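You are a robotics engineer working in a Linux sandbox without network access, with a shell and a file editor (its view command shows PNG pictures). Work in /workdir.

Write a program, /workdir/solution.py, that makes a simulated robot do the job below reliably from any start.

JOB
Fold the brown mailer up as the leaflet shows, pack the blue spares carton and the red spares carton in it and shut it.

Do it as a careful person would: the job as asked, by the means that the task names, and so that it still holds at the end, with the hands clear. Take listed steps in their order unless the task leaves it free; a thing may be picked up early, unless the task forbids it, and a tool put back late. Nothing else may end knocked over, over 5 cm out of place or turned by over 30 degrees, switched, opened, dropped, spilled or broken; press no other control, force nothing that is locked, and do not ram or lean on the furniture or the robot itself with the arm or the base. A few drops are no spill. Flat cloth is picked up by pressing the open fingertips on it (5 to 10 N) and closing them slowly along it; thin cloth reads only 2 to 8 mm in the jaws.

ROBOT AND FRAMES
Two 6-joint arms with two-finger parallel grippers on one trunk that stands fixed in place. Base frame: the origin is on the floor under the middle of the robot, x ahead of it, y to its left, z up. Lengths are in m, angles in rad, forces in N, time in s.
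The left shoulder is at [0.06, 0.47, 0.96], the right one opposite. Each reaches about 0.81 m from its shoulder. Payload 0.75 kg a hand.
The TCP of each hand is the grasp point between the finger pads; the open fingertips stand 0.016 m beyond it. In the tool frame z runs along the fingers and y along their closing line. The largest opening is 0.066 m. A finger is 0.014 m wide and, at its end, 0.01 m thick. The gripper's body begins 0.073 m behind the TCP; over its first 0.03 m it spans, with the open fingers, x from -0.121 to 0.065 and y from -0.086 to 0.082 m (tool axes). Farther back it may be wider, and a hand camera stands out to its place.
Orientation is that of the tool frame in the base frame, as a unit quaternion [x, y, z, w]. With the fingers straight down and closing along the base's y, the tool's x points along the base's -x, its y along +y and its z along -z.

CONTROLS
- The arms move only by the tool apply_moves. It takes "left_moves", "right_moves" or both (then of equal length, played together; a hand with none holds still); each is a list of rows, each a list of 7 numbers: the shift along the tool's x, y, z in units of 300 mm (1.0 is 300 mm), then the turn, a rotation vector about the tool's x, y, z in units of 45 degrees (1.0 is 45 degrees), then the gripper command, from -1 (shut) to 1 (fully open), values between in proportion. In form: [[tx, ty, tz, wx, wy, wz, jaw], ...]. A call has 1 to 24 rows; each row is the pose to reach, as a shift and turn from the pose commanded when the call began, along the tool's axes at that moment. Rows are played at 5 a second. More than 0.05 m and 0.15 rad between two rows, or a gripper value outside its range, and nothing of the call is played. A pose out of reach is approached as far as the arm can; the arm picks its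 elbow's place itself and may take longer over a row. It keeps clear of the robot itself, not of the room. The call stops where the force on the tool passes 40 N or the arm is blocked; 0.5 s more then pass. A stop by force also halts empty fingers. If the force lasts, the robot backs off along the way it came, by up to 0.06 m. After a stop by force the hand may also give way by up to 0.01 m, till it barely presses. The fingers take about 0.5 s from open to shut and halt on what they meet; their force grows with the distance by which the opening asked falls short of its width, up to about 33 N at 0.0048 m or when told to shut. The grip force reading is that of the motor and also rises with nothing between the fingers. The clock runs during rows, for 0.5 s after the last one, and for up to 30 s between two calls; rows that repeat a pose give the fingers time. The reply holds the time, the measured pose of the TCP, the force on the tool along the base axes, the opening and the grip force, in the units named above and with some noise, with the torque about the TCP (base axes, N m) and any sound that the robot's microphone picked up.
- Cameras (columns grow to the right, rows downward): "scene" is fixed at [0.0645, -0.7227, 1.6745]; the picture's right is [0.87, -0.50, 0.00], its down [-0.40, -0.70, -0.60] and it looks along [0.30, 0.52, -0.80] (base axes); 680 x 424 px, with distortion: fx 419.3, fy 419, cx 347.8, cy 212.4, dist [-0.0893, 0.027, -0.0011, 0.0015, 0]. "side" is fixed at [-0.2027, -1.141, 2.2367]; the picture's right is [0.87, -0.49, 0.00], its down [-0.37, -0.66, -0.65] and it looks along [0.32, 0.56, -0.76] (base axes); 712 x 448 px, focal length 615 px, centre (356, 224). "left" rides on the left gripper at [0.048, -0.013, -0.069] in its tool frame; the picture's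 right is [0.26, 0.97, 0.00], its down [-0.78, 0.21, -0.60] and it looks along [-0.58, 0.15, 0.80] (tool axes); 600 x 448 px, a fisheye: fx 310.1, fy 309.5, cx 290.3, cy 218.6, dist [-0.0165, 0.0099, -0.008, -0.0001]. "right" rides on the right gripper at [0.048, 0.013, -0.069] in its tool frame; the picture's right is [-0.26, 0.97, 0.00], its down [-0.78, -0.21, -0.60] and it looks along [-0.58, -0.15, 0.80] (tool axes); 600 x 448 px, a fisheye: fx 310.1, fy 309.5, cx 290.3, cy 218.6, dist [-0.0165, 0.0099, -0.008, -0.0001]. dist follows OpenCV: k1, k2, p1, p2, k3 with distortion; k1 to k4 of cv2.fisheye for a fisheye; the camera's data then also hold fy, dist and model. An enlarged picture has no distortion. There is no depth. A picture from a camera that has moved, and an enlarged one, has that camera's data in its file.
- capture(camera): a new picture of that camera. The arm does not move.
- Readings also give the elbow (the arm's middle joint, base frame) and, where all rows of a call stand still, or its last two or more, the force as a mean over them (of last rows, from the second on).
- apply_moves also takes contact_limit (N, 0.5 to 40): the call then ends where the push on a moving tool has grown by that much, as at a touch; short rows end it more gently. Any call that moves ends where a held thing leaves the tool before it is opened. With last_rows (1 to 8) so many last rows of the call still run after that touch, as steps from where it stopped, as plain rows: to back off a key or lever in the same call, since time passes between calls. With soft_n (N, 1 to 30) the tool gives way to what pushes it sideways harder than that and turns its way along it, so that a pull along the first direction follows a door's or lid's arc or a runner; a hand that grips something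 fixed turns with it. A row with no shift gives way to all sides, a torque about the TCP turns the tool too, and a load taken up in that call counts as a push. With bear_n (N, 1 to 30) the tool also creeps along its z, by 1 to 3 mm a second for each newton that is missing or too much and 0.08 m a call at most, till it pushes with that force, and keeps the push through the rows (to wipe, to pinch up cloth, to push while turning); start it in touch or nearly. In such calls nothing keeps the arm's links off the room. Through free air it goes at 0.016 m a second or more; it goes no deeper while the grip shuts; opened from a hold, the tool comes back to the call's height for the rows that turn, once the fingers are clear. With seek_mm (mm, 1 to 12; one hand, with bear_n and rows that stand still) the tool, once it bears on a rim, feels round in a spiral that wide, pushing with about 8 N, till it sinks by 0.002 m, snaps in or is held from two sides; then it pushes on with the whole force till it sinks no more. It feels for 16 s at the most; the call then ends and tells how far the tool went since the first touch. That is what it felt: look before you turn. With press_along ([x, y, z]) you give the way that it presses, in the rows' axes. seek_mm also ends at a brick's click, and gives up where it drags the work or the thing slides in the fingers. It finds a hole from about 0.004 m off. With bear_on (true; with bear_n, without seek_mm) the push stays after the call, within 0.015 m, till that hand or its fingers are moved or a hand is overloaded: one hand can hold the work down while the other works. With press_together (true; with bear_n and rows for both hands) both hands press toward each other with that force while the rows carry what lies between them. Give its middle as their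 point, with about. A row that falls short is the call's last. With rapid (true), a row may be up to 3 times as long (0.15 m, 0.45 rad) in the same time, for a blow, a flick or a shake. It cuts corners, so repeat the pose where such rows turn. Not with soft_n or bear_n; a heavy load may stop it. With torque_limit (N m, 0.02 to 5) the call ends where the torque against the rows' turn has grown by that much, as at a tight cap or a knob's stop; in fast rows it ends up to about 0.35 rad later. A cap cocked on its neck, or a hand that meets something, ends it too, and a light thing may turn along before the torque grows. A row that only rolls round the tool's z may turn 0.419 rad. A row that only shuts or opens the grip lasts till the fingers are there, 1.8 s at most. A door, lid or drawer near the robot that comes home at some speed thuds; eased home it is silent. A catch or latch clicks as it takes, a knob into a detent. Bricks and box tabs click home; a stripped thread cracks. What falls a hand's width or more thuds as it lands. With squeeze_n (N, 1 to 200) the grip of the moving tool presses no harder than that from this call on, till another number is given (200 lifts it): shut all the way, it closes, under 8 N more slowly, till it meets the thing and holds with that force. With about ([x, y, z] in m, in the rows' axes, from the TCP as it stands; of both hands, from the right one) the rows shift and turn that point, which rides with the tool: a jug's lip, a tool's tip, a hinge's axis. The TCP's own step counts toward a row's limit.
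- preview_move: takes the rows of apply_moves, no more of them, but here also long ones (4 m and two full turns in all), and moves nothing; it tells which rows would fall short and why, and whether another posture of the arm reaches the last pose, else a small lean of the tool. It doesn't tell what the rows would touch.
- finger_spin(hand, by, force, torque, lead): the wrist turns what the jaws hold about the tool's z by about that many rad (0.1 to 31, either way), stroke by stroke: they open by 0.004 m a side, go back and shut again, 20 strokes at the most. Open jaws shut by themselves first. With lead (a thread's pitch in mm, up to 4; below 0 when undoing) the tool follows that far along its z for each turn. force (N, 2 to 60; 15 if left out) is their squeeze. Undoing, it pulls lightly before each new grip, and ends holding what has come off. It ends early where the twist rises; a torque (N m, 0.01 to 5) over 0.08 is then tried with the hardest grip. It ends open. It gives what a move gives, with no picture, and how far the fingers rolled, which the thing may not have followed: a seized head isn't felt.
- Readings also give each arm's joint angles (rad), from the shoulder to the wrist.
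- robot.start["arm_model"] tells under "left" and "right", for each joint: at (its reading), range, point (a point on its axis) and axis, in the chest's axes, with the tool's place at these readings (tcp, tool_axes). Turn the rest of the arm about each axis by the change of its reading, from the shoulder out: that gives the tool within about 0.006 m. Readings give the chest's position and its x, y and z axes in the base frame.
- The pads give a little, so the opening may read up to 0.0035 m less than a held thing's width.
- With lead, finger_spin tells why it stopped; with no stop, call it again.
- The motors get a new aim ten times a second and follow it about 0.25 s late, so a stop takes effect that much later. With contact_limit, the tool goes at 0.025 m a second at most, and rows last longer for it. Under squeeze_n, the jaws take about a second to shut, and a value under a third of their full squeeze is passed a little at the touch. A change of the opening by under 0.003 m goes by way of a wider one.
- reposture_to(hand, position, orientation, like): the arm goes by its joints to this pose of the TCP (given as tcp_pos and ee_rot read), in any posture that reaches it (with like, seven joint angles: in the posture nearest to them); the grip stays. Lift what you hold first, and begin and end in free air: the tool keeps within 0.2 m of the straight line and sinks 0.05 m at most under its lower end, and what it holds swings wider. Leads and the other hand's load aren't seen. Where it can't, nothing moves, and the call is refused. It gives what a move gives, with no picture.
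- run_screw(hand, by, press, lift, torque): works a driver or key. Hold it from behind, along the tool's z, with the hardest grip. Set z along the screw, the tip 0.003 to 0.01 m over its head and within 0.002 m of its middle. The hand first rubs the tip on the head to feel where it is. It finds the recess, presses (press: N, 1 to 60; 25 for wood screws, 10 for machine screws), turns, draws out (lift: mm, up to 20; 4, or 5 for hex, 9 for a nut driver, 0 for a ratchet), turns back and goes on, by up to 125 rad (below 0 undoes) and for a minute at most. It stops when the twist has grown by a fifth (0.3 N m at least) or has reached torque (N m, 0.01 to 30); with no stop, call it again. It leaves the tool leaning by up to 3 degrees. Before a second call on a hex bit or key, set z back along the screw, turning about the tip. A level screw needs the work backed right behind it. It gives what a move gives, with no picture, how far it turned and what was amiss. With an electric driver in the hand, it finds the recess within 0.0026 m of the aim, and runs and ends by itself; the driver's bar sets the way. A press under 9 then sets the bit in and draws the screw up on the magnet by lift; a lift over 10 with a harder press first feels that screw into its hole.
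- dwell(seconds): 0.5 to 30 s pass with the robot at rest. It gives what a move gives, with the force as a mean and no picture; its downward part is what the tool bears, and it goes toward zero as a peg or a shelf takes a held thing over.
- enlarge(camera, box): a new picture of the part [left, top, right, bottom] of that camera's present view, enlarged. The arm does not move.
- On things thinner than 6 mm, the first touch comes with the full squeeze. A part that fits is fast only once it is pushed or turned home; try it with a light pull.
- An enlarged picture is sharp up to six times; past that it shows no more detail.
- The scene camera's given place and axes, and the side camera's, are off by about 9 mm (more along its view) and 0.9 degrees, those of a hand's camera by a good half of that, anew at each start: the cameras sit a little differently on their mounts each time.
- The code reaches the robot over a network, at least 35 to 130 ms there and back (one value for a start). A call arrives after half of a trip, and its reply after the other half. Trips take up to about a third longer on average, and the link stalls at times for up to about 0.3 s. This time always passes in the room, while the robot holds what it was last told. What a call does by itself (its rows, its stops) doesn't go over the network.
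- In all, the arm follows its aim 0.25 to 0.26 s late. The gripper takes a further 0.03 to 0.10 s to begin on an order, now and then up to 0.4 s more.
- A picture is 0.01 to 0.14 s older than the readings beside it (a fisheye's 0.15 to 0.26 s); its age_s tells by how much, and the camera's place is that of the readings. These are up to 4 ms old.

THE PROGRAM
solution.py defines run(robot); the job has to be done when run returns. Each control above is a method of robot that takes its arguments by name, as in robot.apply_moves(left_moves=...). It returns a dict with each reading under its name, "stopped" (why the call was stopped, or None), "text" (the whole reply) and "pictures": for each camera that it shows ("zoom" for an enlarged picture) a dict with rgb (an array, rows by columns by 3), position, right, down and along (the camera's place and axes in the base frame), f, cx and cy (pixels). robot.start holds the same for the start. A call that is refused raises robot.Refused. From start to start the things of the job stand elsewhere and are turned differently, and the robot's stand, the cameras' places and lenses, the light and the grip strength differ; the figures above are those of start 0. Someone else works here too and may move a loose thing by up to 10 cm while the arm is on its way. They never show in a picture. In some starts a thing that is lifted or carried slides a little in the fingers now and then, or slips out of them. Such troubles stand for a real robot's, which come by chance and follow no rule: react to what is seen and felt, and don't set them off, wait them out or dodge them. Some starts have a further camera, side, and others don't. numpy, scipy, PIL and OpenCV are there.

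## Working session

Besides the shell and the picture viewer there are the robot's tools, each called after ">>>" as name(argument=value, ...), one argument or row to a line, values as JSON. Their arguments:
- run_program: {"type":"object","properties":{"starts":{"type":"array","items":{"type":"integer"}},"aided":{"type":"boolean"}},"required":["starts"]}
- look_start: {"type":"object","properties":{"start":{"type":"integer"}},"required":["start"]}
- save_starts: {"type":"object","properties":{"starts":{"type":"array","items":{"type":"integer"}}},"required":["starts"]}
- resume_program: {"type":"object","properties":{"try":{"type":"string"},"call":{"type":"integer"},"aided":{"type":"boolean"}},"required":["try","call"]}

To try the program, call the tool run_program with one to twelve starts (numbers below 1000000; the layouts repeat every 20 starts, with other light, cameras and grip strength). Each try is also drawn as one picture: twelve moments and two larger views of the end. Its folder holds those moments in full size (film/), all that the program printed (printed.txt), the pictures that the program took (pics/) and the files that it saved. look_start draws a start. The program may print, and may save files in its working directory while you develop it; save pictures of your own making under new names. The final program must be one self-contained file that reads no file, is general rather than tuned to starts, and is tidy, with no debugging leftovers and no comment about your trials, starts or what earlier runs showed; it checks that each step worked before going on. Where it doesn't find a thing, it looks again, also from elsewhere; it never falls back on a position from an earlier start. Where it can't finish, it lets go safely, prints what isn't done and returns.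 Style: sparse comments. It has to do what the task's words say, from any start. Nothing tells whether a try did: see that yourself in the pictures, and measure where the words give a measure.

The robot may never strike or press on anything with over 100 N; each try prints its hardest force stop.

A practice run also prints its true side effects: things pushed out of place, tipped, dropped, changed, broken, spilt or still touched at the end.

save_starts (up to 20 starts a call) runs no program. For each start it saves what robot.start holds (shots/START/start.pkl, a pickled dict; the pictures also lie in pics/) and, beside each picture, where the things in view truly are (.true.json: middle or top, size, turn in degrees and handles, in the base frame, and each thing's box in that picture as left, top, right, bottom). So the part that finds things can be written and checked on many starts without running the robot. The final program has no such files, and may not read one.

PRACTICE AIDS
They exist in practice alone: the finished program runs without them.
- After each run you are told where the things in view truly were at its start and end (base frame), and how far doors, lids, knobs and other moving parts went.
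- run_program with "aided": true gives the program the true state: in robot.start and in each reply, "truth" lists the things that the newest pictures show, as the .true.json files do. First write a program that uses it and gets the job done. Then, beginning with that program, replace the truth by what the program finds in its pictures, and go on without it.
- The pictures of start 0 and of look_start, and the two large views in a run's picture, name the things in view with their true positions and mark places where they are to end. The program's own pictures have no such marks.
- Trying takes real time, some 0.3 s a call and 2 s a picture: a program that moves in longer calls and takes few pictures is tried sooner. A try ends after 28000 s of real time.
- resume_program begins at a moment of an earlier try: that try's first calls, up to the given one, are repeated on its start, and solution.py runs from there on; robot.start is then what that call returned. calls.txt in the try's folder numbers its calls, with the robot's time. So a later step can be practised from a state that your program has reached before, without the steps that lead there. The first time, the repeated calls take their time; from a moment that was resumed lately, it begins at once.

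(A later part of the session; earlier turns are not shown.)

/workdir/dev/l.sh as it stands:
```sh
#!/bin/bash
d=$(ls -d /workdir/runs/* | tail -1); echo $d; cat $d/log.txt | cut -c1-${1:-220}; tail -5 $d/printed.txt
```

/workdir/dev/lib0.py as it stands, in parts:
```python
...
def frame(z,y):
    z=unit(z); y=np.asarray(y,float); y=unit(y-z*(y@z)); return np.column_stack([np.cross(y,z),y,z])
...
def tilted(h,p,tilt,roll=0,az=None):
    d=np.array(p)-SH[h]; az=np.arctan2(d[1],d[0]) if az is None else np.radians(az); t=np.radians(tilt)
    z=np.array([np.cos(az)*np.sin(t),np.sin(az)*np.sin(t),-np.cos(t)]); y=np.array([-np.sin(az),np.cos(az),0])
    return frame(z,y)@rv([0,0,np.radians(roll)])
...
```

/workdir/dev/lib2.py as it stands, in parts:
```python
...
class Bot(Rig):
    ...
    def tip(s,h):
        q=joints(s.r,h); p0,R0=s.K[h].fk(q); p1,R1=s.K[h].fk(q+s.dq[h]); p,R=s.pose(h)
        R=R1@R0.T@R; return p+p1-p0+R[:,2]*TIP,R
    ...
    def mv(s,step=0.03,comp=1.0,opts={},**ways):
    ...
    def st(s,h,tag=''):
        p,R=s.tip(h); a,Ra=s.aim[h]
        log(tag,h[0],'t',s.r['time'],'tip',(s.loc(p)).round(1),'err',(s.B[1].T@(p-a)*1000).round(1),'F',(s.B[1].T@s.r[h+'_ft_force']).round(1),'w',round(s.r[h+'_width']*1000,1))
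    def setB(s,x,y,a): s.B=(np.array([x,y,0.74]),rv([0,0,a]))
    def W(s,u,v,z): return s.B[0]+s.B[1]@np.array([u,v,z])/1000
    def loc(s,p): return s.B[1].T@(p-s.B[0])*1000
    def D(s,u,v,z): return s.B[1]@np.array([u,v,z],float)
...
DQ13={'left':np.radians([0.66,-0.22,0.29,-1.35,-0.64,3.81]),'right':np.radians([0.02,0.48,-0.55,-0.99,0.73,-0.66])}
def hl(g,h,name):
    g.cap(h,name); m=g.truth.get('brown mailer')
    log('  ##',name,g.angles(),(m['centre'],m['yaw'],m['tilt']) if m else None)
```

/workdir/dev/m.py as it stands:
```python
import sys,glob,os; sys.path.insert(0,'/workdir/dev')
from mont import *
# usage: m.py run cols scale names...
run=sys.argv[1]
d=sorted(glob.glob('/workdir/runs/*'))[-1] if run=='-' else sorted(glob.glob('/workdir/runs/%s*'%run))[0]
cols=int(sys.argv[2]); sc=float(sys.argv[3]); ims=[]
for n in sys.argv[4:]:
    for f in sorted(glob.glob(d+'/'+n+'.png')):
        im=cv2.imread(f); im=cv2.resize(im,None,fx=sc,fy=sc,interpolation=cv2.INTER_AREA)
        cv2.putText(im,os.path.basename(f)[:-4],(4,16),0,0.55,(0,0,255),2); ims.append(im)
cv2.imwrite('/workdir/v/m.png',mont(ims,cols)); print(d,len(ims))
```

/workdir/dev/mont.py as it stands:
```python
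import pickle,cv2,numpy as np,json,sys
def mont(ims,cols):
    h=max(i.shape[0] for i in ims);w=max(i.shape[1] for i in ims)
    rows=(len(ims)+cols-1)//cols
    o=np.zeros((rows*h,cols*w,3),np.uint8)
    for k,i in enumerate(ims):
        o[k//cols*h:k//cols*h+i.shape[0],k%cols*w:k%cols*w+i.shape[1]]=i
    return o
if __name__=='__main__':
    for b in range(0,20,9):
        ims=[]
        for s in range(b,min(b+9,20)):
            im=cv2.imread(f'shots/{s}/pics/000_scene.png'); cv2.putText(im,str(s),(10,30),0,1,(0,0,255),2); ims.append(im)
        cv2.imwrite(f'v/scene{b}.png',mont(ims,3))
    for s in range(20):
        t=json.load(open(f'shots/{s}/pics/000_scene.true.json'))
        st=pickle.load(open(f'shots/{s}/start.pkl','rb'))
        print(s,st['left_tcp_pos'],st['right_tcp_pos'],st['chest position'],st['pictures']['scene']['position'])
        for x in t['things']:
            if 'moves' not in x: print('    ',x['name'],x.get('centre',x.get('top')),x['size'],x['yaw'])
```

>>> run_program(
  starts=[13],
  aided=true,
)

```text
start 13: the program ran to its end; ended at 20 s after 19 calls; force stops 0; side effects: mailer is still touched; picture: runs/007_start13/film.png
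truly, at the start (base frame, m): brown mailer middle [0.317, 0.032, 0.741], turned -78.0 degrees; blue spares carton middle [0.61, -0.041, 0.748], turned 20.0 degrees; brown mailer inside top [0.32, 0.033, 0.743], turned -78.0 degrees; red spares carton middle [0.58, -0.141, 0.748], turned -134.0 degrees; brown mailer back wall middle [0.395, 0.049, 0.741], turned to -0.0 degrees (shut 90.0, open 0.0); brown mailer left back ear middle [0.37, 0.158, 0.741], turned to 0.0 degrees (shut 90.0, open 0.0); brown mailer left outer wall middle [0.291, 0.152, 0.741], turned to -0.0 degrees (shut 90.0, open 0.0); brown mailer left wall top middle [0.284, 0.183, 0.741], turned to -0.0 degrees (shut 90.0, open 0.0); brown mailer front wall middle [0.238, 0.015, 0.741], turned to 0.0 degrees (shut 90.0, open 0.0); brown mailer left front ear middle [0.216, 0.125, 0.741], turned to -0.0 degrees (shut 90.0, open 0.0); brown mailer left lid wing middle [0.451, 0.166, 0.741], turned to 0.0 degrees (shut 90.0, open 0.0); brown mailer lid middle [0.472, 0.065, 0.741], turned to -0.0 degrees (shut 90.0, open 0.0); brown mailer left inner wall middle [0.278, 0.214, 0.741], turned to -0.0 degrees (shut 90.0, open 0.0); brown mailer right back ear middle [0.417, -0.062, 0.741], turned to 0.0 degrees (shut 90.0, open 0.0); brown mailer right outer wall middle [0.342, -0.088, 0.741], turned to -0.0 degrees (shut 90.0, open 0.0); brown mailer right lid wing middle [0.494, -0.036, 0.741], turned to 0.0 degrees (shut 90.0, open 0.0)
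truly, at the end (base frame, m): brown mailer middle [0.318, 0.029, 0.741], turned -78.0 degrees; blue spares carton middle [0.61, -0.041, 0.748], turned 20.0 degrees; brown mailer inside top [0.322, 0.03, 0.743], turned -78.0 degrees; red spares carton middle [0.58, -0.141, 0.748], turned -134.0 degrees; brown mailer front wall middle [0.24, 0.012, 0.742], turned to 0.0 degrees (shut 90.0, open 0.0); brown mailer left outer wall middle [0.292, 0.149, 0.741], turned to 0.0 degrees (shut 90.0, open 0.0); brown mailer back wall middle [0.397, 0.046, 0.741], turned to 0.0 degrees (shut 90.0, open 0.0); brown mailer right inner wall middle [0.357, -0.153, 0.742], turned to 0.0 degrees (shut 90.0, open 0.0); brown mailer left front ear middle [0.217, 0.123, 0.742], turned to 0.0 degrees (shut 90.0, open 0.0); brown mailer left back ear middle [0.372, 0.156, 0.742], turned to 0.0 degrees (shut 90.0, open 0.0); brown mailer left wall top middle [0.286, 0.181, 0.742], turned to -0.0 degrees (shut 90.0, open 0.0); brown mailer right wall top middle [0.351, -0.122, 0.742], turned to -0.0 degrees (shut 90.0, open 0.0); brown mailer right outer wall middle [0.344, -0.09, 0.742], turned to 0.0 degrees (shut 90.0, open 0.0); brown mailer left inner wall middle [0.279, 0.211, 0.742], turned to -0.0 degrees (shut 90.0, open 0.0); brown mailer right back ear middle [0.419, -0.064, 0.742], turned to 0.0 degrees (shut 90.0, open 0.0); brown mailer right front ear middle [0.265, -0.097, 0.742], turned to 0.0 degrees (shut 90.0, open 0.0)
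truly, parts that move: brown mailer back wall turns from 90 (shut) to 0 (open) degrees: -0 at the start, -0 to -0 on the way, 0 at the end; brown mailer left back ear turns from 90 (shut) to 0 (open) degrees: 0 at the start, 0 to 0 on the way, 0 at the end; brown mailer left outer wall turns from 90 (shut) to 0 (open) degrees: -0 at the start, -0 to -0 on the way, 0 at the end; brown mailer left wall top turns from 90 (shut) to 0 (open) degrees: -0 at the start, -0 to -0 on the way, -0 at the end; brown mailer front wall turns from 90 (shut) to 0 (open) degrees: 0 at the start, 0 to 0 on the way, 0 at the end; brown mailer left front ear turns from 90 (shut) to 0 (open) degrees: -0 at the start, -0 to -0 on the way, 0 at the end; brown mailer left lid wing turns from 90 (shut) to 0 (open) degrees: 0 at the start, 0 to 0 on the way, 0 at the end; brown mailer lid turns from 90 (shut) to 0 (open) degrees: -0 at the start, -0 to -0 on the way, -0 at the end
```

```bash
cd /workdir; dev/l.sh; python3 dev/m.py - 4 0.7 'a?'
```

```text
/workdir/runs/007_start13
 l t 5.7 tip [-3.2, 29.6, 7.2] err [-3.2, -0.4, 4.2] F [-1.9, 7.0, 14.9] w 0.2
 r t 5.7 tip [26.3, -223.5, 1.5] err [1.3, 2.5, -1.0] F [-7.5, -3.2, 4.2] w 0.0
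  ## a0 {} ([0.318, 0.03, 0.741], -78.0, 0)
-220 r t 7.2 tip [26.4, -219.9, 1.1] err [1.4, 0.1, -1.4] F [-8.0, -4.5, 5.3] w 0.0
-216 r t 8.2 tip [26.4, -219.8, 1.0] err [1.4, -3.8, -1.5] F [-11.5, -7.5, 7.1] w 0.0
-212 r t 9.2 tip [27.0, -219.5, 1.2] err [2.0, -7.5, -1.3] F [-12.8, -11.8, 11.5] w 0.0
  ## a1 {} ([0.318, 0.03, 0.741], -78.0, 0)
0.0698 r t 10.6 tip [24.9, -209.5, 9.1] err [-0.1, 0.5, -0.6] F [-1.9, -1.1, -6.9] w 0.0
  ## a2 {} ([0.318, 0.03, 0.741], -78.0, 0)
0.1396 r t 12.0 tip [25.5, -208.8, 18.4] err [0.5, 0.3, 0.6] F [-0.0, -0.6, -5.9] w 0.0
  ## a3 {} ([0.318, 0.03, 0.741], -78.0, 0)
0.2618 r t 13.9 tip [24.7, -205.6, 31.9] err [-0.3, 0.7, 0.2] F [-0.3, -0.6, -5.8] w 0.0
  ## a4 {} ([0.318, 0.03, 0.741], -78.0, 0)
0.4363 r t 16.1 tip [24.4, -200.0, 50.4] err [-0.6, -0.7, -0.6] F [-1.1, -0.9, -5.8] w 0.0
  ## a5 {} ([0.318, 0.029, 0.741], -78.0, 0)
0.6981 r t 19.1 tip [24.7, -184.1, 76.9] err [-0.3, -1.2, 0.2] F [-0.8, -1.9, -5.8] w 0.0
  ## a6 {} ([0.318, 0.029, 0.741], -78.0, 0)
  ## a8 {} ([0.318, 0.029, 0.741], -78.0, 0)
/workdir/runs/007_start13 8
```

View /workdir/v/m.png

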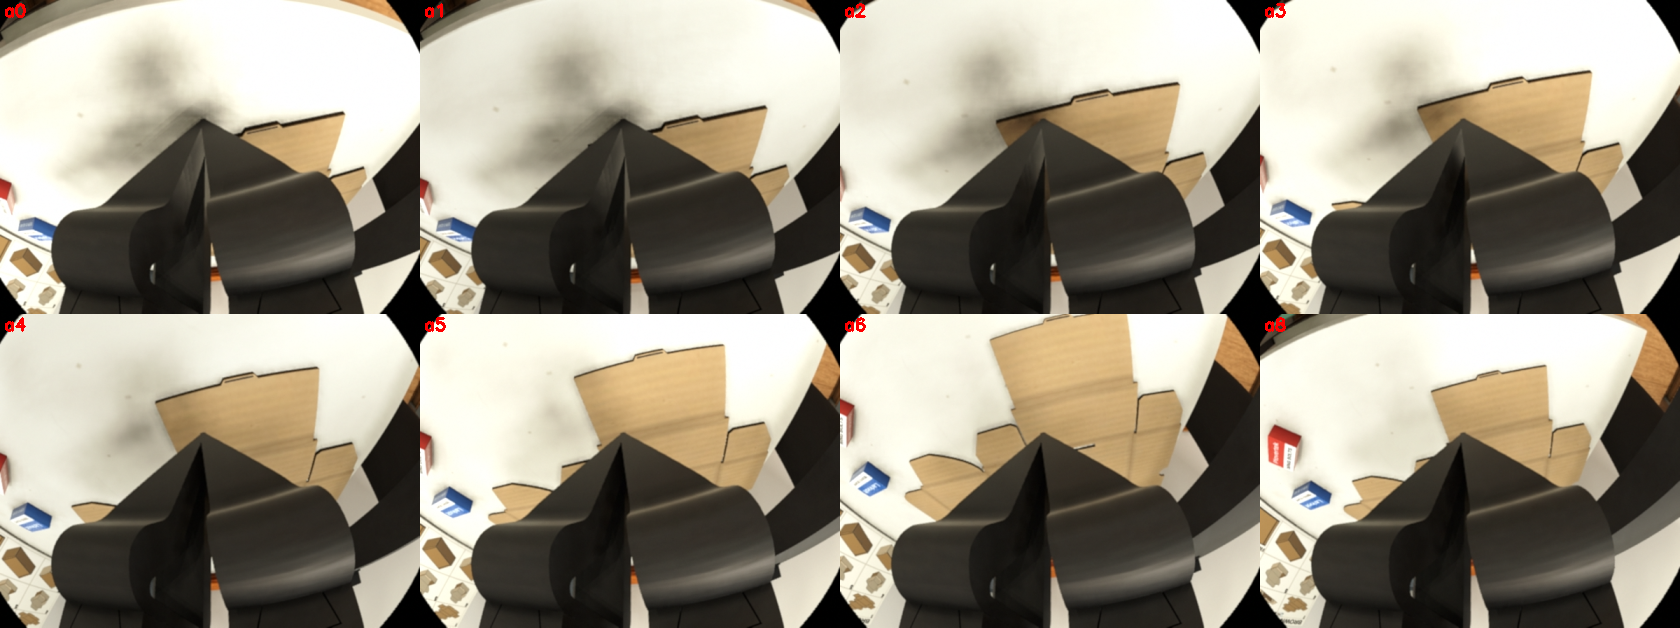

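```bash
cd /workdir; cat > dev/e3.py <<'E'
def run(robot):
    g=Bot(robot,DQ13); g.setB(.3168,.0323,np.radians(12.1)); W=g.W
    pl=W(0,30,60)
    g.mv(left=[(pl,tilted('left',pl,20),-1)],right=[(W(25,-235,80),)])
    g.mv(left=[(W(0,30,12),),(W(0,30,4),None,None,.003)]); g.st('left')
    g.setB(.318,.030,np.radians(12.1))
    for k,th in enumerate((0.15,0.5)):
        Rr=frame(g.D(0,np.sin(th),-np.cos(th)),g.D(0,1,0)); w=0.045; off=Rr[:,1]*w/2; j=w/0.033-1
        F=lambda v,z:W(25,v,z)+off
        g.mv(right=[(F(-226,50),Rr,j),(F(-222,12),),(F(-222,5),None,None,.003)]); g.st('right')
        for z in (3,1,-1,-3):
            g.mv(right=[(F(-222,z),)]); f=g.tip('right')[0]-off; g.st('right',g.loc(f).round(1))
        z0=g.loc(f)[2]
        g.mv(right=[(F(-222,z0+6),),(F(-222,z0+1.5),None,None,.002)])
        for v in (-216,-212,-208):
            g.mv(right=[(F(v,z0+1.5),)],step=.002); g.st('right',g.loc(g.tip('right')[0]-off).round(1))
        hl(g,'right','a%d1'%k)
        for i,a in enumerate((3,8,20)):
            a=np.radians(a); g.mv(right=[(F(-93.3-116*np.cos(a),z0+1.5+116*np.sin(a)),)],step=.002); g.st('right',g.loc(g.tip('right')[0]-off).round(1))
            hl(g,'right','a%d%d'%(k,i+2))
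        g.mv(right=[(F(-240,50),)])
E
cat dev/lib0.py dev/lib1.py dev/lib2.py dev/e3.py > solution.py
```

```text
(no output)
```

>>> run_program(
  starts=[13],
  aided=true,
)

```text
start 13: the program ran to its end; ended at 42 s after 36 calls; force stops 0; side effects: mailer is still touched; picture: runs/008_start13/film.png
truly, at the start (base frame, m): brown mailer middle [0.317, 0.032, 0.741], turned -78.0 degrees; blue spares carton middle [0.61, -0.041, 0.748], turned 20.0 degrees; brown mailer inside top [0.32, 0.033, 0.743], turned -78.0 degrees; red spares carton middle [0.58, -0.141, 0.748], turned -134.0 degrees; brown mailer back wall middle [0.395, 0.049, 0.741], turned to -0.0 degrees (shut 90.0, open 0.0); brown mailer left back ear middle [0.37, 0.158, 0.741], turned to 0.0 degrees (shut 90.0, open 0.0); brown mailer left outer wall middle [0.291, 0.152, 0.741], turned to -0.0 degrees (shut 90.0, open 0.0); brown mailer left wall top middle [0.284, 0.183, 0.741], turned to -0.0 degrees (shut 90.0, open 0.0); brown mailer front wall middle [0.238, 0.015, 0.741], turned to 0.0 degrees (shut 90.0, open 0.0); brown mailer left front ear middle [0.216, 0.125, 0.741], turned to -0.0 degrees (shut 90.0, open 0.0); brown mailer left lid wing middle [0.451, 0.166, 0.741], turned to 0.0 degrees (shut 90.0, open 0.0); brown mailer lid middle [0.472, 0.065, 0.741], turned to -0.0 degrees (shut 90.0, open 0.0); brown mailer left inner wall middle [0.278, 0.214, 0.741], turned to -0.0 degrees (shut 90.0, open 0.0); brown mailer right back ear middle [0.417, -0.062, 0.741], turned to 0.0 degrees (shut 90.0, open 0.0); brown mailer right outer wall middle [0.342, -0.088, 0.741], turned to -0.0 degrees (shut 90.0, open 0.0); brown mailer right lid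 wing middle [0.494, -0.036, 0.741], turned to 0.0 degrees (shut 90.0, open 0.0)
truly, at the end (base frame, m): brown mailer middle [0.318, 0.028, 0.741], turned -78.0 degrees; blue spares carton middle [0.61, -0.041, 0.748], turned 20.0 degrees; brown mailer inside top [0.322, 0.029, 0.743], turned -78.0 degrees; red spares carton middle [0.58, -0.141, 0.748], turned -134.0 degrees; brown mailer right inner wall middle [0.358, -0.154, 0.742], turned to -0.0 degrees (shut 90.0, open 0.0); brown mailer left outer wall middle [0.293, 0.148, 0.741], turned to 0.0 degrees (shut 90.0, open 0.0); brown mailer front wall middle [0.24, 0.011, 0.742], turned to 0.0 degrees (shut 90.0, open 0.0); brown mailer back wall middle [0.397, 0.045, 0.741], turned to 0.0 degrees (shut 90.0, open 0.0); brown mailer right wall top middle [0.351, -0.123, 0.742], turned to -0.0 degrees (shut 90.0, open 0.0); brown mailer left front ear middle [0.218, 0.121, 0.742], turned to 0.0 degrees (shut 90.0, open 0.0); brown mailer left back ear middle [0.372, 0.155, 0.742], turned to 0.0 degrees (shut 90.0, open 0.0); brown mailer left wall top middle [0.286, 0.179, 0.742], turned to -0.0 degrees (shut 90.0, open 0.0); brown mailer right outer wall middle [0.344, -0.092, 0.741], turned to 0.0 degrees (shut 90.0, open 0.0); brown mailer right back ear middle [0.419, -0.065, 0.742], turned to 0.0 degrees (shut 90.0, open 0.0); brown mailer left inner wall middle [0.279, 0.21, 0.742], turned to -0.0 degrees (shut 90.0, open 0.0); brown mailer right front ear middle [0.265, -0.098, 0.742], turned to 0.0 degrees (shut 90.0, open 0.0)
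truly, parts that move: brown mailer back wall turns from 90 (shut) to 0 (open) degrees: -0 at the start, -0 to -0 on the way, 0 at the end; brown mailer left back ear turns from 90 (shut) to 0 (open) degrees: 0 at the start, 0 to 0 on the way, 0 at the end; brown mailer left outer wall turns from 90 (shut) to 0 (open) degrees: -0 at the start, -0 to -0 on the way, 0 at the end; brown mailer left wall top turns from 90 (shut) to 0 (open) degrees: -0 at the start, -0 to -0 on the way, -0 at the end; brown mailer front wall turns from 90 (shut) to 0 (open) degrees: 0 at the start, 0 to 0 on the way, 0 at the end; brown mailer left front ear turns from 90 (shut) to 0 (open) degrees: -0 at the start, -0 to -0 on the way, 0 at the end; brown mailer left lid wing turns from 90 (shut) to 0 (open) degrees: 0 at the start, 0 to 0 on the way, 0 at the end; brown mailer lid turns from 90 (shut) to 0 (open) degrees: -0 at the start, -0 to -0 on the way, 0 at the end
```

```bash
cd /workdir; dev/l.sh; python3 dev/m.py - 4 0.7 'a??'
```

```text
/workdir/runs/008_start13
 l t 4.4 tip [-2.2, 31.6, 7.1] err [-2.2, 1.6, 3.1] F [-3.6, 10.0, 15.5] w 0.2
 r t 6.7 tip [23.3, -198.6, 5.4] err [-1.7, 1.1, -2.9] F [1.7, 0.7, 3.8] w 45.1
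[23.2, -220.4, 0.7] r t 7.5 tip [23.2, -198.2, 4.0] err [-1.8, 1.6, -2.3] F [2.3, -0.9, 6.0] w 45.4
[23.3, -220.4, 0.6] r t 8.4 tip [23.3, -198.1, 3.9] err [-1.7, 1.6, -0.4] F [-0.1, -0.5, 9.4] w 45.4
[23.4, -220.3, 0.6] r t 9.2 tip [23.4, -198.1, 3.9] err [-1.6, 1.7, 1.6] F [-1.7, -2.0, 13.8] w 45.4
[23.4, -220.3, 0.5] r t 10.1 tip [23.4, -198.1, 3.8] err [-1.6, 1.7, 3.5] F [-2.4, -2.6, 15.7] w 45.4
[24.2, -220.8, 0.2] r t 12.8 tip [24.2, -198.6, 3.5] err [-0.8, -4.8, -1.8] F [-11.7, -8.6, 7.9] w 45.6
[25.2, -216.1, 0.4] r t 13.8 tip [25.2, -193.8, 3.7] err [0.2, -4.1, -1.6] F [-8.0, -6.0, 3.9] w 45.1
[25.6, -214.9, 0.3] r t 14.8 tip [25.6, -192.7, 3.6] err [0.6, -6.9, -1.7] F [-9.6, -9.3, 5.6] w 45.6
  ## a01 {} ([0.318, 0.029, 0.741], -78.0, 0)
[27.2, -210.8, 9.0] r t 16.5 tip [27.2, -188.6, 12.3] err [2.2, -1.7, 0.9] F [5.4, 1.9, -5.4] w 45.0
  ## a02 {} ([0.318, 0.029, 0.741], -78.0, 0)
[25.8, -209.1, 17.8] r t 18.5 tip [25.8, -186.9, 21.2] err [0.8, -0.9, -0.3] F [0.2, -1.4, -5.6] w 45.0
  ## a03 {} ([0.318, 0.029, 0.741], -78.0, 0)
[25.1, -203.2, 42.1] r t 21.9 tip [25.1, -181.0, 45.4] err [0.1, -0.9, 0.4] F [-0.2, -0.8, -4.7] w 45.0
  ## a04 {} ([0.318, 0.029, 0.741], -78.0, 0)
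 r t 25.6 tip [23.5, -199.5, 14.9] err [-1.5, 2.8, -0.9] F [-1.1, -1.8, 4.5] w 45.0
[23.5, -219.0, 4.0] r t 26.5 tip [23.5, -199.3, 14.8] err [-1.5, 3.0, 1.0] F [-1.9, -3.3, 9.3] w 44.9
[23.6, -219.1, 3.9] r t 27.3 tip [23.6, -199.4, 14.7] err [-1.4, 2.9, 2.9] F [-7.6, -5.0, 13.7] w 44.9
[23.8, -219.2, 3.9] r t 28.1 tip [23.8, -199.5, 14.6] err [-1.2, 2.8, 4.9] F [-12.3, -7.4, 17.9] w 44.7
[23.9, -219.3, 3.8] r t 29.0 tip [23.9, -199.6, 14.6] err [-1.1, 2.7, 6.8] F [-13.3, -8.8, 22.8] w 44.4
[27.7, -213.8, 4.4] r t 31.6 tip [27.7, -194.1, 15.1] err [2.7, 2.2, -0.9] F [-8.3, -2.9, 3.4] w 44.6
[27.6, -212.2, 4.2] r t 32.7 tip [27.6, -192.5, 15.0] err [2.6, -0.2, -1.0] F [-9.3, -5.9, 3.9] w 45.3
[27.9, -211.9, 4.1] r t 33.7 tip [27.9, -192.2, 14.9] err [2.9, -3.9, -1.2] F [-10.1, -7.1, 5.7] w 45.4
  ## a11 {} ([0.318, 0.028, 0.741], -78.0, 0)
[24.4, -208.8, 11.6] r t 35.3 tip [24.4, -189.1, 22.4] err [-0.6, 0.3, 0.2] F [2.6, 1.1, -5.7] w 44.9
  ## a12 {} ([0.318, 0.028, 0.741], -78.0, 0)
[24.2, -207.8, 21.0] r t 37.4 tip [24.2, -188.0, 31.8] err [-0.8, 0.4, -0.4] F [-0.5, -0.2, -4.8] w 44.9
  ## a13 {} ([0.318, 0.028, 0.741], -78.0, 0)
[26.2, -201.4, 46.7] r t 40.8 tip [26.2, -181.6, 57.5] err [1.2, 0.9, 1.8] F [1.8, 0.7, -7.2] w 44.9
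  ## a14 {} ([0.318, 0.028, 0.741], -78.0, 0)
/workdir/runs/008_start13 8
```

View /workdir/v/m.png

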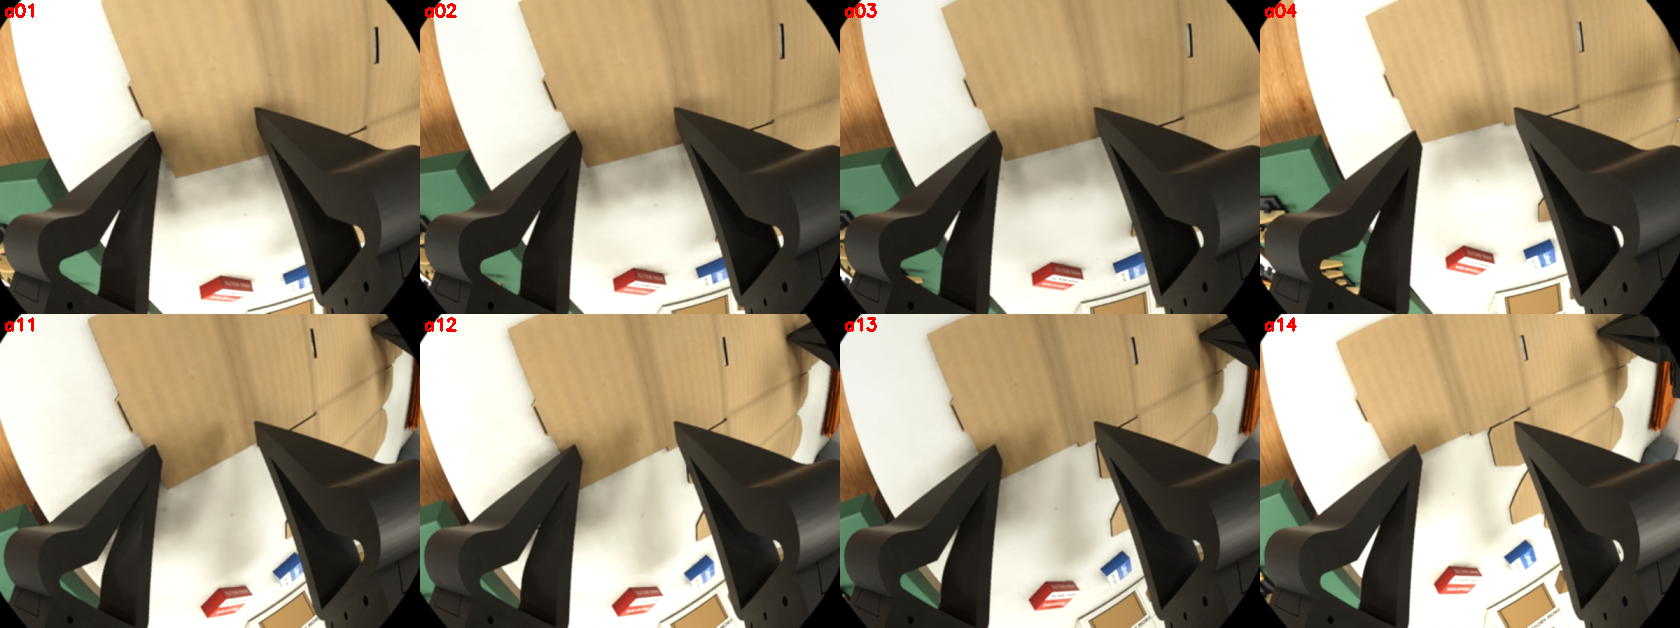

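```bash
cd /workdir
cat > dev/e3.py <<'E'
def run(robot):
    g=Bot(robot,DQ13); g.setB(.3168,.0323,np.radians(12.1)); W=g.W
    pl=W(0,30,60)
    g.mv(left=[(pl,tilted('left',pl,20),-1)],right=[(W(25,-235,80),)])
    g.mv(left=[(W(0,30,12),),(W(0,30,1),None,None,.003)]); g.st('left')
    g.setB(.318,.029,np.radians(12.1))
    for k,(th,y,t,pre) in enumerate(((0.0,(0,1,0),10,8),(-0.1,(0,1,0),10,8),(0.0,(-1,0,0),7,8),(0.0,(0,1,0),10,15))):
        Rr=frame(g.D(0,np.sin(th),-np.cos(th)),g.D(*y))
        F=lambda v,z:W(25,v-t,z)
        g.mv(right=[(F(-222,40),Rr,-1),(F(-220,12),),(F(-220,-1),None,None,.003)]); g.st('right')
        z0=g.loc(g.tip('right')[0])[2]
        g.mv(right=[(F(-220,z0+3),),(F(-218,z0+1),),(F(-214+pre,z0+1),None,None,.002)]); g.st('right')
        hl(g,'right','a%d0'%k)
        for i,z in enumerate((2,4,7,12)):
            g.mv(right=[(F(-214+pre,z0+1+z),)],step=.001); g.st('right',z)
            hl(g,'right','a%d%d'%(k,i+1))
        g.mv(right=[(F(-240,40),)])
E
cat dev/lib0.py dev/lib1.py dev/lib2.py dev/e3.py > solution.py
```

```text
(no output)
```

>>> run_program(
  starts=[13],
  aided=true,
)

```text
start 13: the program ran to its end; ended at 55 s after 50 calls; force stops 0; side effects: mailer is still touched; picture: runs/009_start13/film.png
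truly, at the start (base frame, m): brown mailer middle [0.317, 0.032, 0.741], turned -78.0 degrees; blue spares carton middle [0.61, -0.041, 0.748], turned 20.0 degrees; brown mailer inside top [0.32, 0.033, 0.743], turned -78.0 degrees; red spares carton middle [0.58, -0.141, 0.748], turned -134.0 degrees; brown mailer back wall middle [0.395, 0.049, 0.741], turned to -0.0 degrees (shut 90.0, open 0.0); brown mailer left back ear middle [0.37, 0.158, 0.741], turned to 0.0 degrees (shut 90.0, open 0.0); brown mailer left outer wall middle [0.291, 0.152, 0.741], turned to -0.0 degrees (shut 90.0, open 0.0); brown mailer left wall top middle [0.284, 0.183, 0.741], turned to -0.0 degrees (shut 90.0, open 0.0); brown mailer front wall middle [0.238, 0.015, 0.741], turned to 0.0 degrees (shut 90.0, open 0.0); brown mailer left front ear middle [0.216, 0.125, 0.741], turned to -0.0 degrees (shut 90.0, open 0.0); brown mailer left lid wing middle [0.451, 0.166, 0.741], turned to 0.0 degrees (shut 90.0, open 0.0); brown mailer lid middle [0.472, 0.065, 0.741], turned to -0.0 degrees (shut 90.0, open 0.0); brown mailer left inner wall middle [0.278, 0.214, 0.741], turned to -0.0 degrees (shut 90.0, open 0.0); brown mailer right back ear middle [0.417, -0.062, 0.741], turned to 0.0 degrees (shut 90.0, open 0.0); brown mailer right outer wall middle [0.342, -0.088, 0.741], turned to -0.0 degrees (shut 90.0, open 0.0); brown mailer right lid wing middle [0.494, -0.036, 0.741], turned to 0.0 degrees (shut 90.0, open 0.0)
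truly, at the end (base frame, m): brown mailer middle [0.322, 0.028, 0.741], turned -76.0 degrees; blue spares carton middle [0.61, -0.041, 0.748], turned 20.0 degrees; brown mailer inside top [0.326, 0.029, 0.743], turned -76.0 degrees; red spares carton middle [0.58, -0.141, 0.748], turned -134.0 degrees; brown mailer right inner wall middle [0.367, -0.152, 0.742], turned to 0.8 degrees (shut 90.0, open 0.0); brown mailer front wall middle [0.244, 0.009, 0.742], turned to 0.1 degrees (shut 90.0, open 0.0); brown mailer left outer wall middle [0.292, 0.147, 0.742], turned to 0.1 degrees (shut 90.0, open 0.0); brown mailer back wall middle [0.4, 0.048, 0.742], turned to 0.0 degrees (shut 90.0, open 0.0); brown mailer left front ear middle [0.218, 0.118, 0.742], turned to 0.0 degrees (shut 90.0, open 0.0); brown mailer right wall top middle [0.36, -0.122, 0.742], turned to 0.7 degrees (shut 90.0, open 0.0); brown mailer left back ear middle [0.371, 0.157, 0.742], turned to 0.0 degrees (shut 90.0, open 0.0); brown mailer left wall top middle [0.284, 0.178, 0.742], turned to -0.0 degrees (shut 90.0, open 0.0); brown mailer right outer wall middle [0.352, -0.091, 0.741], turned to -0.0 degrees (shut 90.0, open 0.0); brown mailer left inner wall middle [0.277, 0.209, 0.742], turned to -0.0 degrees (shut 90.0, open 0.0); brown mailer right back ear middle [0.426, -0.062, 0.742], turned to 0.0 degrees (shut 90.0, open 0.0); brown mailer right front ear middle [0.273, -0.1, 0.742], turned to -0.0 degrees (shut 90.0, open 0.0)
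truly, parts that move: brown mailer back wall turns from 90 (shut) to 0 (open) degrees: -0 at the start, -0 to 0.1 on the way, 0 at the end; brown mailer left back ear turns from 90 (shut) to 0 (open) degrees: 0 at the start, 0 to 0 on the way, 0 at the end; brown mailer left outer wall turns from 90 (shut) to 0 (open) degrees: -0 at the start, -0 to 0.1 on the way, 0.1 at the end; brown mailer left wall top turns from 90 (shut) to 0 (open) degrees: -0 at the start, -0 to -0 on the way, -0 at the end; brown mailer front wall turns from 90 (shut) to 0 (open) degrees: 0 at the start, 0 to 0.1 on the way, 0.1 at the end; brown mailer left front ear turns from 90 (shut) to 0 (open) degrees: -0 at the start, -0 to -0 on the way, 0 at the end; brown mailer left lid wing turns from 90 (shut) to 0 (open) degrees: 0 at the start, 0 to 0 on the way, 0 at the end; brown mailer lid turns from 90 (shut) to 0 (open) degrees: -0 at the start, -0 to -0 on the way, -0 at the end
```

```bash
cd /workdir; dev/l.sh
```

```text
/workdir/runs/009_start13
 l t 4.6 tip [-3.0, 29.7, 7.0] err [-3.0, -0.3, 6.0] F [-5.1, 12.5, 19.0] w 0.2
 r t 6.8 tip [21.3, -229.8, -1.0] err [-3.7, 0.2, -0.0] F [-3.2, -2.8, 10.8] w 0.0
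 r t 9.1 tip [25.3, -223.4, -0.8] err [0.3, -7.4, -0.8] F [-11.1, -10.4, 6.8] w 0.0
  ## a00 {} ([0.318, 0.029, 0.741], -78.0, 0)
2 r t 10.3 tip [25.5, -223.3, -0.5] err [0.5, -7.3, -2.5] F [-5.7, -7.2, -0.2] w 0.0
  ## a01 {} ([0.318, 0.029, 0.741], -78.0, 0)
4 r t 11.4 tip [25.7, -223.3, -0.2] err [0.7, -7.3, -4.2] F [-1.2, -5.3, -5.1] w 0.0
  ## a02 {} ([0.319, 0.029, 0.741], -78.0, 0)
7 r t 12.9 tip [25.8, -223.2, 4.0] err [0.8, -7.2, -3.0] F [-0.6, -5.1, -5.3] w 0.0
  ## a03 {'right wall top': 1, 'right outer wall': 2} ([0.319, 0.029, 0.741], -78.0, 0)
12 r t 14.7 tip [26.2, -222.9, 9.5] err [1.2, -6.9, -2.4] F [-2.2, -5.4, -6.2] w 0.0
  ## a04 {'right inner wall': 2, 'right wall top': 2, 'right outer wall': 3} ([0.319, 0.029, 0.741], -78.0, 0)
 r t 18.0 tip [25.4, -229.5, -0.2] err [0.4, 0.5, 0.8] F [-8.8, -5.1, 9.8] w 0.0
 r t 20.3 tip [25.9, -224.4, -0.1] err [0.9, -8.4, -0.9] F [-9.2, -10.6, 6.2] w 0.0
  ## a10 {'right inner wall': 1, 'right wall top': 1} ([0.319, 0.028, 0.741], -78.0, 0)
2 r t 21.5 tip [25.8, -224.0, 0.6] err [0.8, -8.0, -2.2] F [-7.3, -8.3, 0.4] w 0.0
  ## a11 {'right inner wall': 1, 'right wall top': 1} ([0.319, 0.028, 0.741], -78.0, 0)
4 r t 22.7 tip [25.9, -224.0, 1.5] err [0.9, -8.0, -3.2] F [-1.1, -5.9, -6.2] w 0.0
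  ## a12 {'right inner wall': 1, 'right wall top': 1, 'right outer wall': 1} ([0.319, 0.028, 0.741], -78.0, 0)
7 r t 24.1 tip [27.3, -223.5, 5.7] err [2.3, -7.5, -2.1] F [4.5, -2.9, -5.3] w 0.0
  ## a13 {'right inner wall': 3, 'right wall top': 3, 'right outer wall': 1} ([0.32, 0.028, 0.741], -77.0, 0)
12 r t 25.9 tip [27.9, -222.9, 11.8] err [2.9, -6.9, -0.9] F [3.3, -2.0, -5.4] w 0.0
  ## a14 {'right inner wall': 4, 'right wall top': 4, 'right outer wall': 3} ([0.32, 0.028, 0.741], -77.0, 0)
 r t 31.8 tip [26.0, -223.4, -0.9] err [1.0, 3.6, 0.1] F [-2.5, -1.7, 6.1] w 0.0
 r t 34.0 tip [24.8, -222.3, -1.0] err [-0.2, -9.3, -1.1] F [-11.1, -11.9, 9.4] w 0.0
  ## a20 {} ([0.32, 0.028, 0.741], -77.0, 0)
2 r t 35.2 tip [25.0, -222.4, -0.8] err [-0.0, -9.4, -2.9] F [-5.4, -8.1, 1.5] w 0.0
  ## a21 {} ([0.32, 0.028, 0.741], -77.0, 0)
4 r t 36.4 tip [25.6, -222.3, 0.2] err [0.6, -9.3, -3.9] F [3.3, -5.1, -6.2] w 0.0
  ## a22 {} ([0.32, 0.028, 0.741], -77.0, 0)
7 r t 37.8 tip [26.3, -222.2, 3.6] err [1.3, -9.2, -3.5] F [0.5, -6.4, -5.9] w 0.0
  ## a23 {'right inner wall': 1, 'right wall top': 1, 'right outer wall': 2} ([0.321, 0.028, 0.741], -77.0, 0)
12 r t 39.6 tip [27.1, -221.7, 9.7] err [2.1, -8.7, -2.4] F [-0.6, -5.3, -5.9] w 0.0
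  ## a24 {'right inner wall': 2, 'right wall top': 2, 'right outer wall': 3} ([0.321, 0.028, 0.741], -77.0, 0)
 r t 45.5 tip [23.4, -227.0, -0.9] err [-1.6, 3.0, 0.1] F [-8.2, -6.7, 8.6] w 0.0
 r t 48.6 tip [24.9, -224.4, -0.3] err [-0.1, -15.4, -0.4] F [-15.4, -15.4, 12.9] w 0.0
  ## a30 {'right inner wall': 1, 'right wall top': 1} ([0.321, 0.028, 0.741], -77.0, 0)
2 r t 49.8 tip [27.7, -223.7, 0.2] err [2.7, -14.7, -2.0] F [-4.0, -10.2, 1.1] w 0.0
  ## a31 {'right inner wall': 1, 'right wall top': 1} ([0.322, 0.028, 0.741], -76.0, 0)
4 r t 51.0 tip [27.8, -223.5, 0.8] err [2.8, -14.5, -3.3] F [4.3, -5.8, -5.4] w 0.0
  ## a32 {'right inner wall': 1, 'right wall top': 1} ([0.322, 0.028, 0.741], -76.0, 0)
7 r t 52.3 tip [28.9, -223.3, 3.8] err [3.9, -14.3, -3.3] F [3.1, -6.7, -5.4] w 0.0
  ## a33 {'right inner wall': 2, 'right wall top': 2} ([0.322, 0.028, 0.741], -76.0, 0)
12 r t 54.1 tip [29.4, -222.3, 9.7] err [4.4, -13.3, -2.4] F [2.5, -4.9, -5.5] w 0.0
  ## a34 {'right inner wall': 3, 'right wall top': 4, 'right outer wall': 2} ([0.322, 0.028, 0.741], -76.0, 0)
```

```bash
cd /workdir
cat > dev/e3.py <<'E'
def run(robot):
    g=Bot(robot,DQ13); g.setB(.3168,.0323,np.radians(12.1)); W=g.W
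    pl=W(0,50,60)
    g.mv(left=[(pl,tilted('left',pl,25),-1)],right=[(W(25,-235,80),)])
    g.mv(left=[(W(0,50,12),),(W(0,50,3),None,None,.003)]); g.st('left')
    g.setB(.318,.029,np.radians(12.1))
    Rr=frame(g.D(0,0,-1),g.D(0,1,0))
    F=lambda v,z:W(15,v-9,z)
    g.mv(right=[(F(-222,40),Rr,-1),(F(-222,12),),(F(-222,0),None,None,.003),(F(-207,0),None,None,.002),(F(-207,10),None,None,.002)]); g.st('right')
    A=lambda r,a:F(-93.3-r*np.cos(np.radians(a)),r*np.sin(np.radians(a)))
    g.mv(right=[(A(114-a*.1,a),) for a in range(6,22,2)]); hl(g,'right','a0'); g.st('right')
    g.mv(right=[(A(114-a*.15,a),) for a in range(22,42,2)]); hl(g,'right','a1'); g.st('right')
    g.mv(right=[(A(114-a*.15,a),) for a in range(42,62,2)]); hl(g,'right','a2'); g.st('right')
    g.mv(right=[(A(140,60),),(A(150,40),)],step=.01); hl(g,'right','a3')
    robot.dwell(seconds=5); hl(g,'right','a4')
    robot.dwell(seconds=30); hl(g,'right','a5')
    g.mv(right=[(F(-250,5),),(A(60,3),)],step=.01); hl(g,'right','a6')
    g.mv(right=[(A(45,5),),(F(-100,35),)],step=.01); hl(g,'right','a7')
    g.mv(right=[(F(-170,25),)],step=.01); hl(g,'right','a8')
E
cat dev/lib0.py dev/lib1.py dev/lib2.py dev/e3.py > solution.py
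```

```text
(no output)
```

>>> run_program(
  starts=[13],
  aided=true,
)

```text
start 13: the program ran to its end; ended at 65 s after 21 calls; force stops 1, the hardest at 40 N; side effects: mailer right inner is still touched; picture: runs/010_start13/film.png
truly, at the start (base frame, m): brown mailer middle [0.317, 0.032, 0.741], turned -78.0 degrees; blue spares carton middle [0.61, -0.041, 0.748], turned 20.0 degrees; brown mailer inside top [0.32, 0.033, 0.743], turned -78.0 degrees; red spares carton middle [0.58, -0.141, 0.748], turned -134.0 degrees; brown mailer back wall middle [0.395, 0.049, 0.741], turned to -0.0 degrees (shut 90.0, open 0.0); brown mailer left back ear middle [0.37, 0.158, 0.741], turned to 0.0 degrees (shut 90.0, open 0.0); brown mailer left outer wall middle [0.291, 0.152, 0.741], turned to -0.0 degrees (shut 90.0, open 0.0); brown mailer left wall top middle [0.284, 0.183, 0.741], turned to -0.0 degrees (shut 90.0, open 0.0); brown mailer front wall middle [0.238, 0.015, 0.741], turned to 0.0 degrees (shut 90.0, open 0.0); brown mailer left front ear middle [0.216, 0.125, 0.741], turned to -0.0 degrees (shut 90.0, open 0.0); brown mailer left lid wing middle [0.451, 0.166, 0.741], turned to 0.0 degrees (shut 90.0, open 0.0); brown mailer lid middle [0.472, 0.065, 0.741], turned to -0.0 degrees (shut 90.0, open 0.0); brown mailer left inner wall middle [0.278, 0.214, 0.741], turned to -0.0 degrees (shut 90.0, open 0.0); brown mailer right back ear middle [0.417, -0.062, 0.741], turned to 0.0 degrees (shut 90.0, open 0.0); brown mailer right outer wall middle [0.342, -0.088, 0.741], turned to -0.0 degrees (shut 90.0, open 0.0); brown mailer right lid wing middle [0.494, -0.036, 0.741], turned to 0.0 degrees (shut 90.0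, open 0.0)
truly, at the end (base frame, m): brown mailer middle [0.321, 0.052, 0.741], turned -79.0 degrees; blue spares carton middle [0.61, -0.041, 0.748], turned 20.0 degrees; brown mailer inside top [0.325, 0.052, 0.743], turned -79.0 degrees; red spares carton middle [0.58, -0.141, 0.748], turned -134.0 degrees; brown mailer right inner wall middle [0.355, -0.118, 0.768], turned to 28.2 degrees (shut 90.0, open 0.0); brown mailer right wall top middle [0.351, -0.1, 0.743], turned to 28.1 degrees (shut 90.0, open 0.0); brown mailer left outer wall middle [0.297, 0.172, 0.742], turned to 0.0 degrees (shut 90.0, open 0.0); brown mailer front wall middle [0.242, 0.036, 0.742], turned to 0.1 degrees (shut 90.0, open 0.0); brown mailer right outer wall middle [0.345, -0.068, 0.742], turned to 0.1 degrees (shut 90.0, open 0.0); brown mailer back wall middle [0.4, 0.068, 0.742], turned to -0.0 degrees (shut 90.0, open 0.0); brown mailer left front ear middle [0.221, 0.146, 0.742], turned to 0.0 degrees (shut 90.0, open 0.0); brown mailer left back ear middle [0.376, 0.177, 0.742], turned to 0.0 degrees (shut 90.0, open 0.0); brown mailer left wall top middle [0.29, 0.204, 0.742], turned to 0.0 degrees (shut 90.0, open 0.0); brown mailer right back ear middle [0.42, -0.043, 0.742], turned to 0.1 degrees (shut 90.0, open 0.0); brown mailer right front ear middle [0.265, -0.074, 0.742], turned to 0.1 degrees (shut 90.0, open 0.0); brown mailer left inner wall middle [0.284, 0.234, 0.742], turned to 0.0 degrees (shut 90.0, open 0.0)
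truly, parts that move: brown mailer back wall turns from 90 (shut) to 0 (open) degrees: -0 at the start, -0 to -0 on the way, -0 at the end; brown mailer left back ear turns from 90 (shut) to 0 (open) degrees: 0 at the start, 0 to 0 on the way, 0 at the end; brown mailer left outer wall turns from 90 (shut) to 0 (open) degrees: -0 at the start, -0 to -0 on the way, 0 at the end; brown mailer left wall top turns from 90 (shut) to 0 (open) degrees: -0 at the start, -0 to -0 on the way, 0 at the end; brown mailer front wall turns from 90 (shut) to 0 (open) degrees: 0 at the start, 0 to 0.1 on the way, 0.1 at the end; brown mailer left front ear turns from 90 (shut) to 0 (open) degrees: -0 at the start, -0 to -0 on the way, 0 at the end; brown mailer left lid wing turns from 90 (shut) to 0 (open) degrees: 0 at the start, 0 to 0 on the way, 0 at the end; brown mailer lid turns from 90 (shut) to 0 (open) degrees: -0 at the start, -0 to -0 on the way, -0 at the end
```

```bash
cd /workdir; dev/l.sh;  python3 dev/m.py - 5 0.5 'a?'
```

```text
/workdir/runs/010_start13
 l t 4.4 tip [0.2, 51.4, 7.4] err [0.2, 1.4, 4.4] F [-3.8, 11.2, 16.1] w 0.2
 r t 9.1 tip [15.4, -225.7, 6.6] err [0.4, -9.7, -3.4] F [-2.4, -6.5, -6.3] w 0.0
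  ## a0 {'right inner wall': 12, 'right wall top': 13, 'right outer wall': 6} ([0.32, 0.029, 0.741], -77.0, 0)
 r t 11.4 tip [17.0, -217.3, 37.8] err [2.0, -9.8, -0.5] F [-2.0, -6.3, -5.2] w 0.0
  ## a1 {'right inner wall': 15, 'right wall top': 42, 'right outer wall': 10} ([0.32, 0.029, 0.741], -77.0, 0)
 r t 14.3 tip [17.7, -188.9, 69.2] err [2.7, -3.9, -0.2] F [0.2, -3.7, -4.7] w 0.0
  ## a2 {'right inner wall': 14, 'right wall top': 54, 'right outer wall': 23} ([0.32, 0.029, 0.741], -77.0, 0)
 r t 17.1 tip [17.0, -159.1, 88.1] err [2.0, -4.3, -2.8] F [-7.4, -8.6, 0.3] w 0.0
  ## a3 {'right inner wall': 1, 'right wall top': 23, 'right outer wall': 5} ([0.32, 0.029, 0.741], -77.0, 0)
  ## a4 {'right inner wall': 1, 'right wall top': 23, 'right outer wall': 5} ([0.321, 0.028, 0.741], -77.0, 0)
  ## a5 {'right inner wall': 1, 'right wall top': 22, 'right outer wall': 5} ([0.321, 0.027, 0.741], -77.0, 0)
  ## a6 {'right inner wall': 11, 'right wall top': 32} ([0.329, 0.033, 0.741], -72.0, 0)
STOP stopped in row 4 (right hand): the force on the tool passed its limit at 40 N (the readings are from after the stop); the commanded pose is now the measured one
  ## a7 {'right inner wall': 28, 'right wall top': 29, 'right outer wall': 1} ([0.332, 0.036, 0.741], -70.0, 0)
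  ## a8 {'right inner wall': 28, 'right wall top': 28} ([0.321, 0.052, 0.742], -79.0, 0)
/workdir/runs/010_start13 9
```

View /workdir/v/m.png

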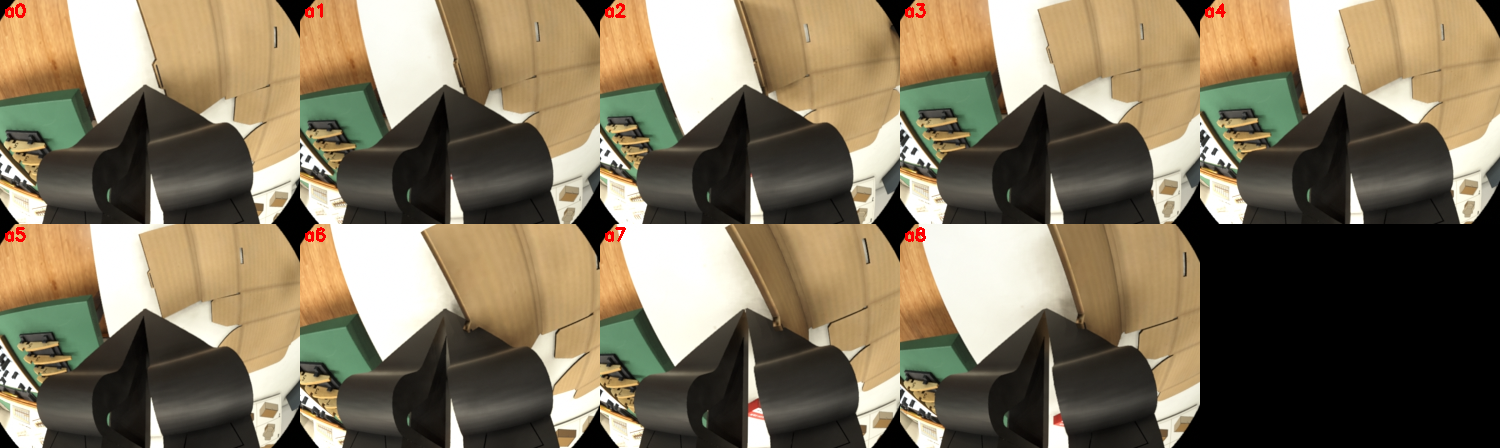

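```bash
cd /workdir
cat > dev/e3.py <<'E'
def run(robot):
    g=Bot(robot,DQ13); g.setB(.3168,.0323,np.radians(12.1)); W=g.W
    pl=W(20,50,60)
    g.mv(left=[(pl,tilted('left',pl,30),-1)],right=[(W(75,-160,80),)])
    g.mv(left=[(W(20,50,12),),(W(20,50,4),None,None,.003)]); g.st('left')
    g.setB(.318,.029,np.radians(12.1))
    Rr=frame(g.D(0,0,-1),g.D(0,1,0))
    F=lambda v,z:W(75,v-9,z)
    g.mv(right=[(F(-146,40),Rr,-1),(F(-146,12),),(F(-146,0),None,None,.003),(F(-131,0),None,None,.002),(F(-131,8),None,None,.002)]); g.st('right')
    A=lambda r,a:F(-90-r*np.cos(np.radians(a)),r*np.sin(np.radians(a)))
    for k,top in enumerate((90,120,150,175)):
        g.mv(right=[(A(41,a),) for a in range(15 if k==0 else 30,top+1,5)]); g.st('right'); hl(g,'right','a%d0'%k)
        g.mv(right=[(A(41,a),) for a in range(top,59,-10)]+[(F(-150,35),),(F(-150,15),)]); hl(g,'right','a%d1'%k)
        if k==3:
            robot.dwell(seconds=10); hl(g,'right','a%d2'%k);robot.dwell(seconds=30); hl(g,'right','a%d3'%k)
E
cat dev/lib0.py dev/lib1.py dev/lib2.py dev/e3.py > solution.py
```

```text
(no output)
```

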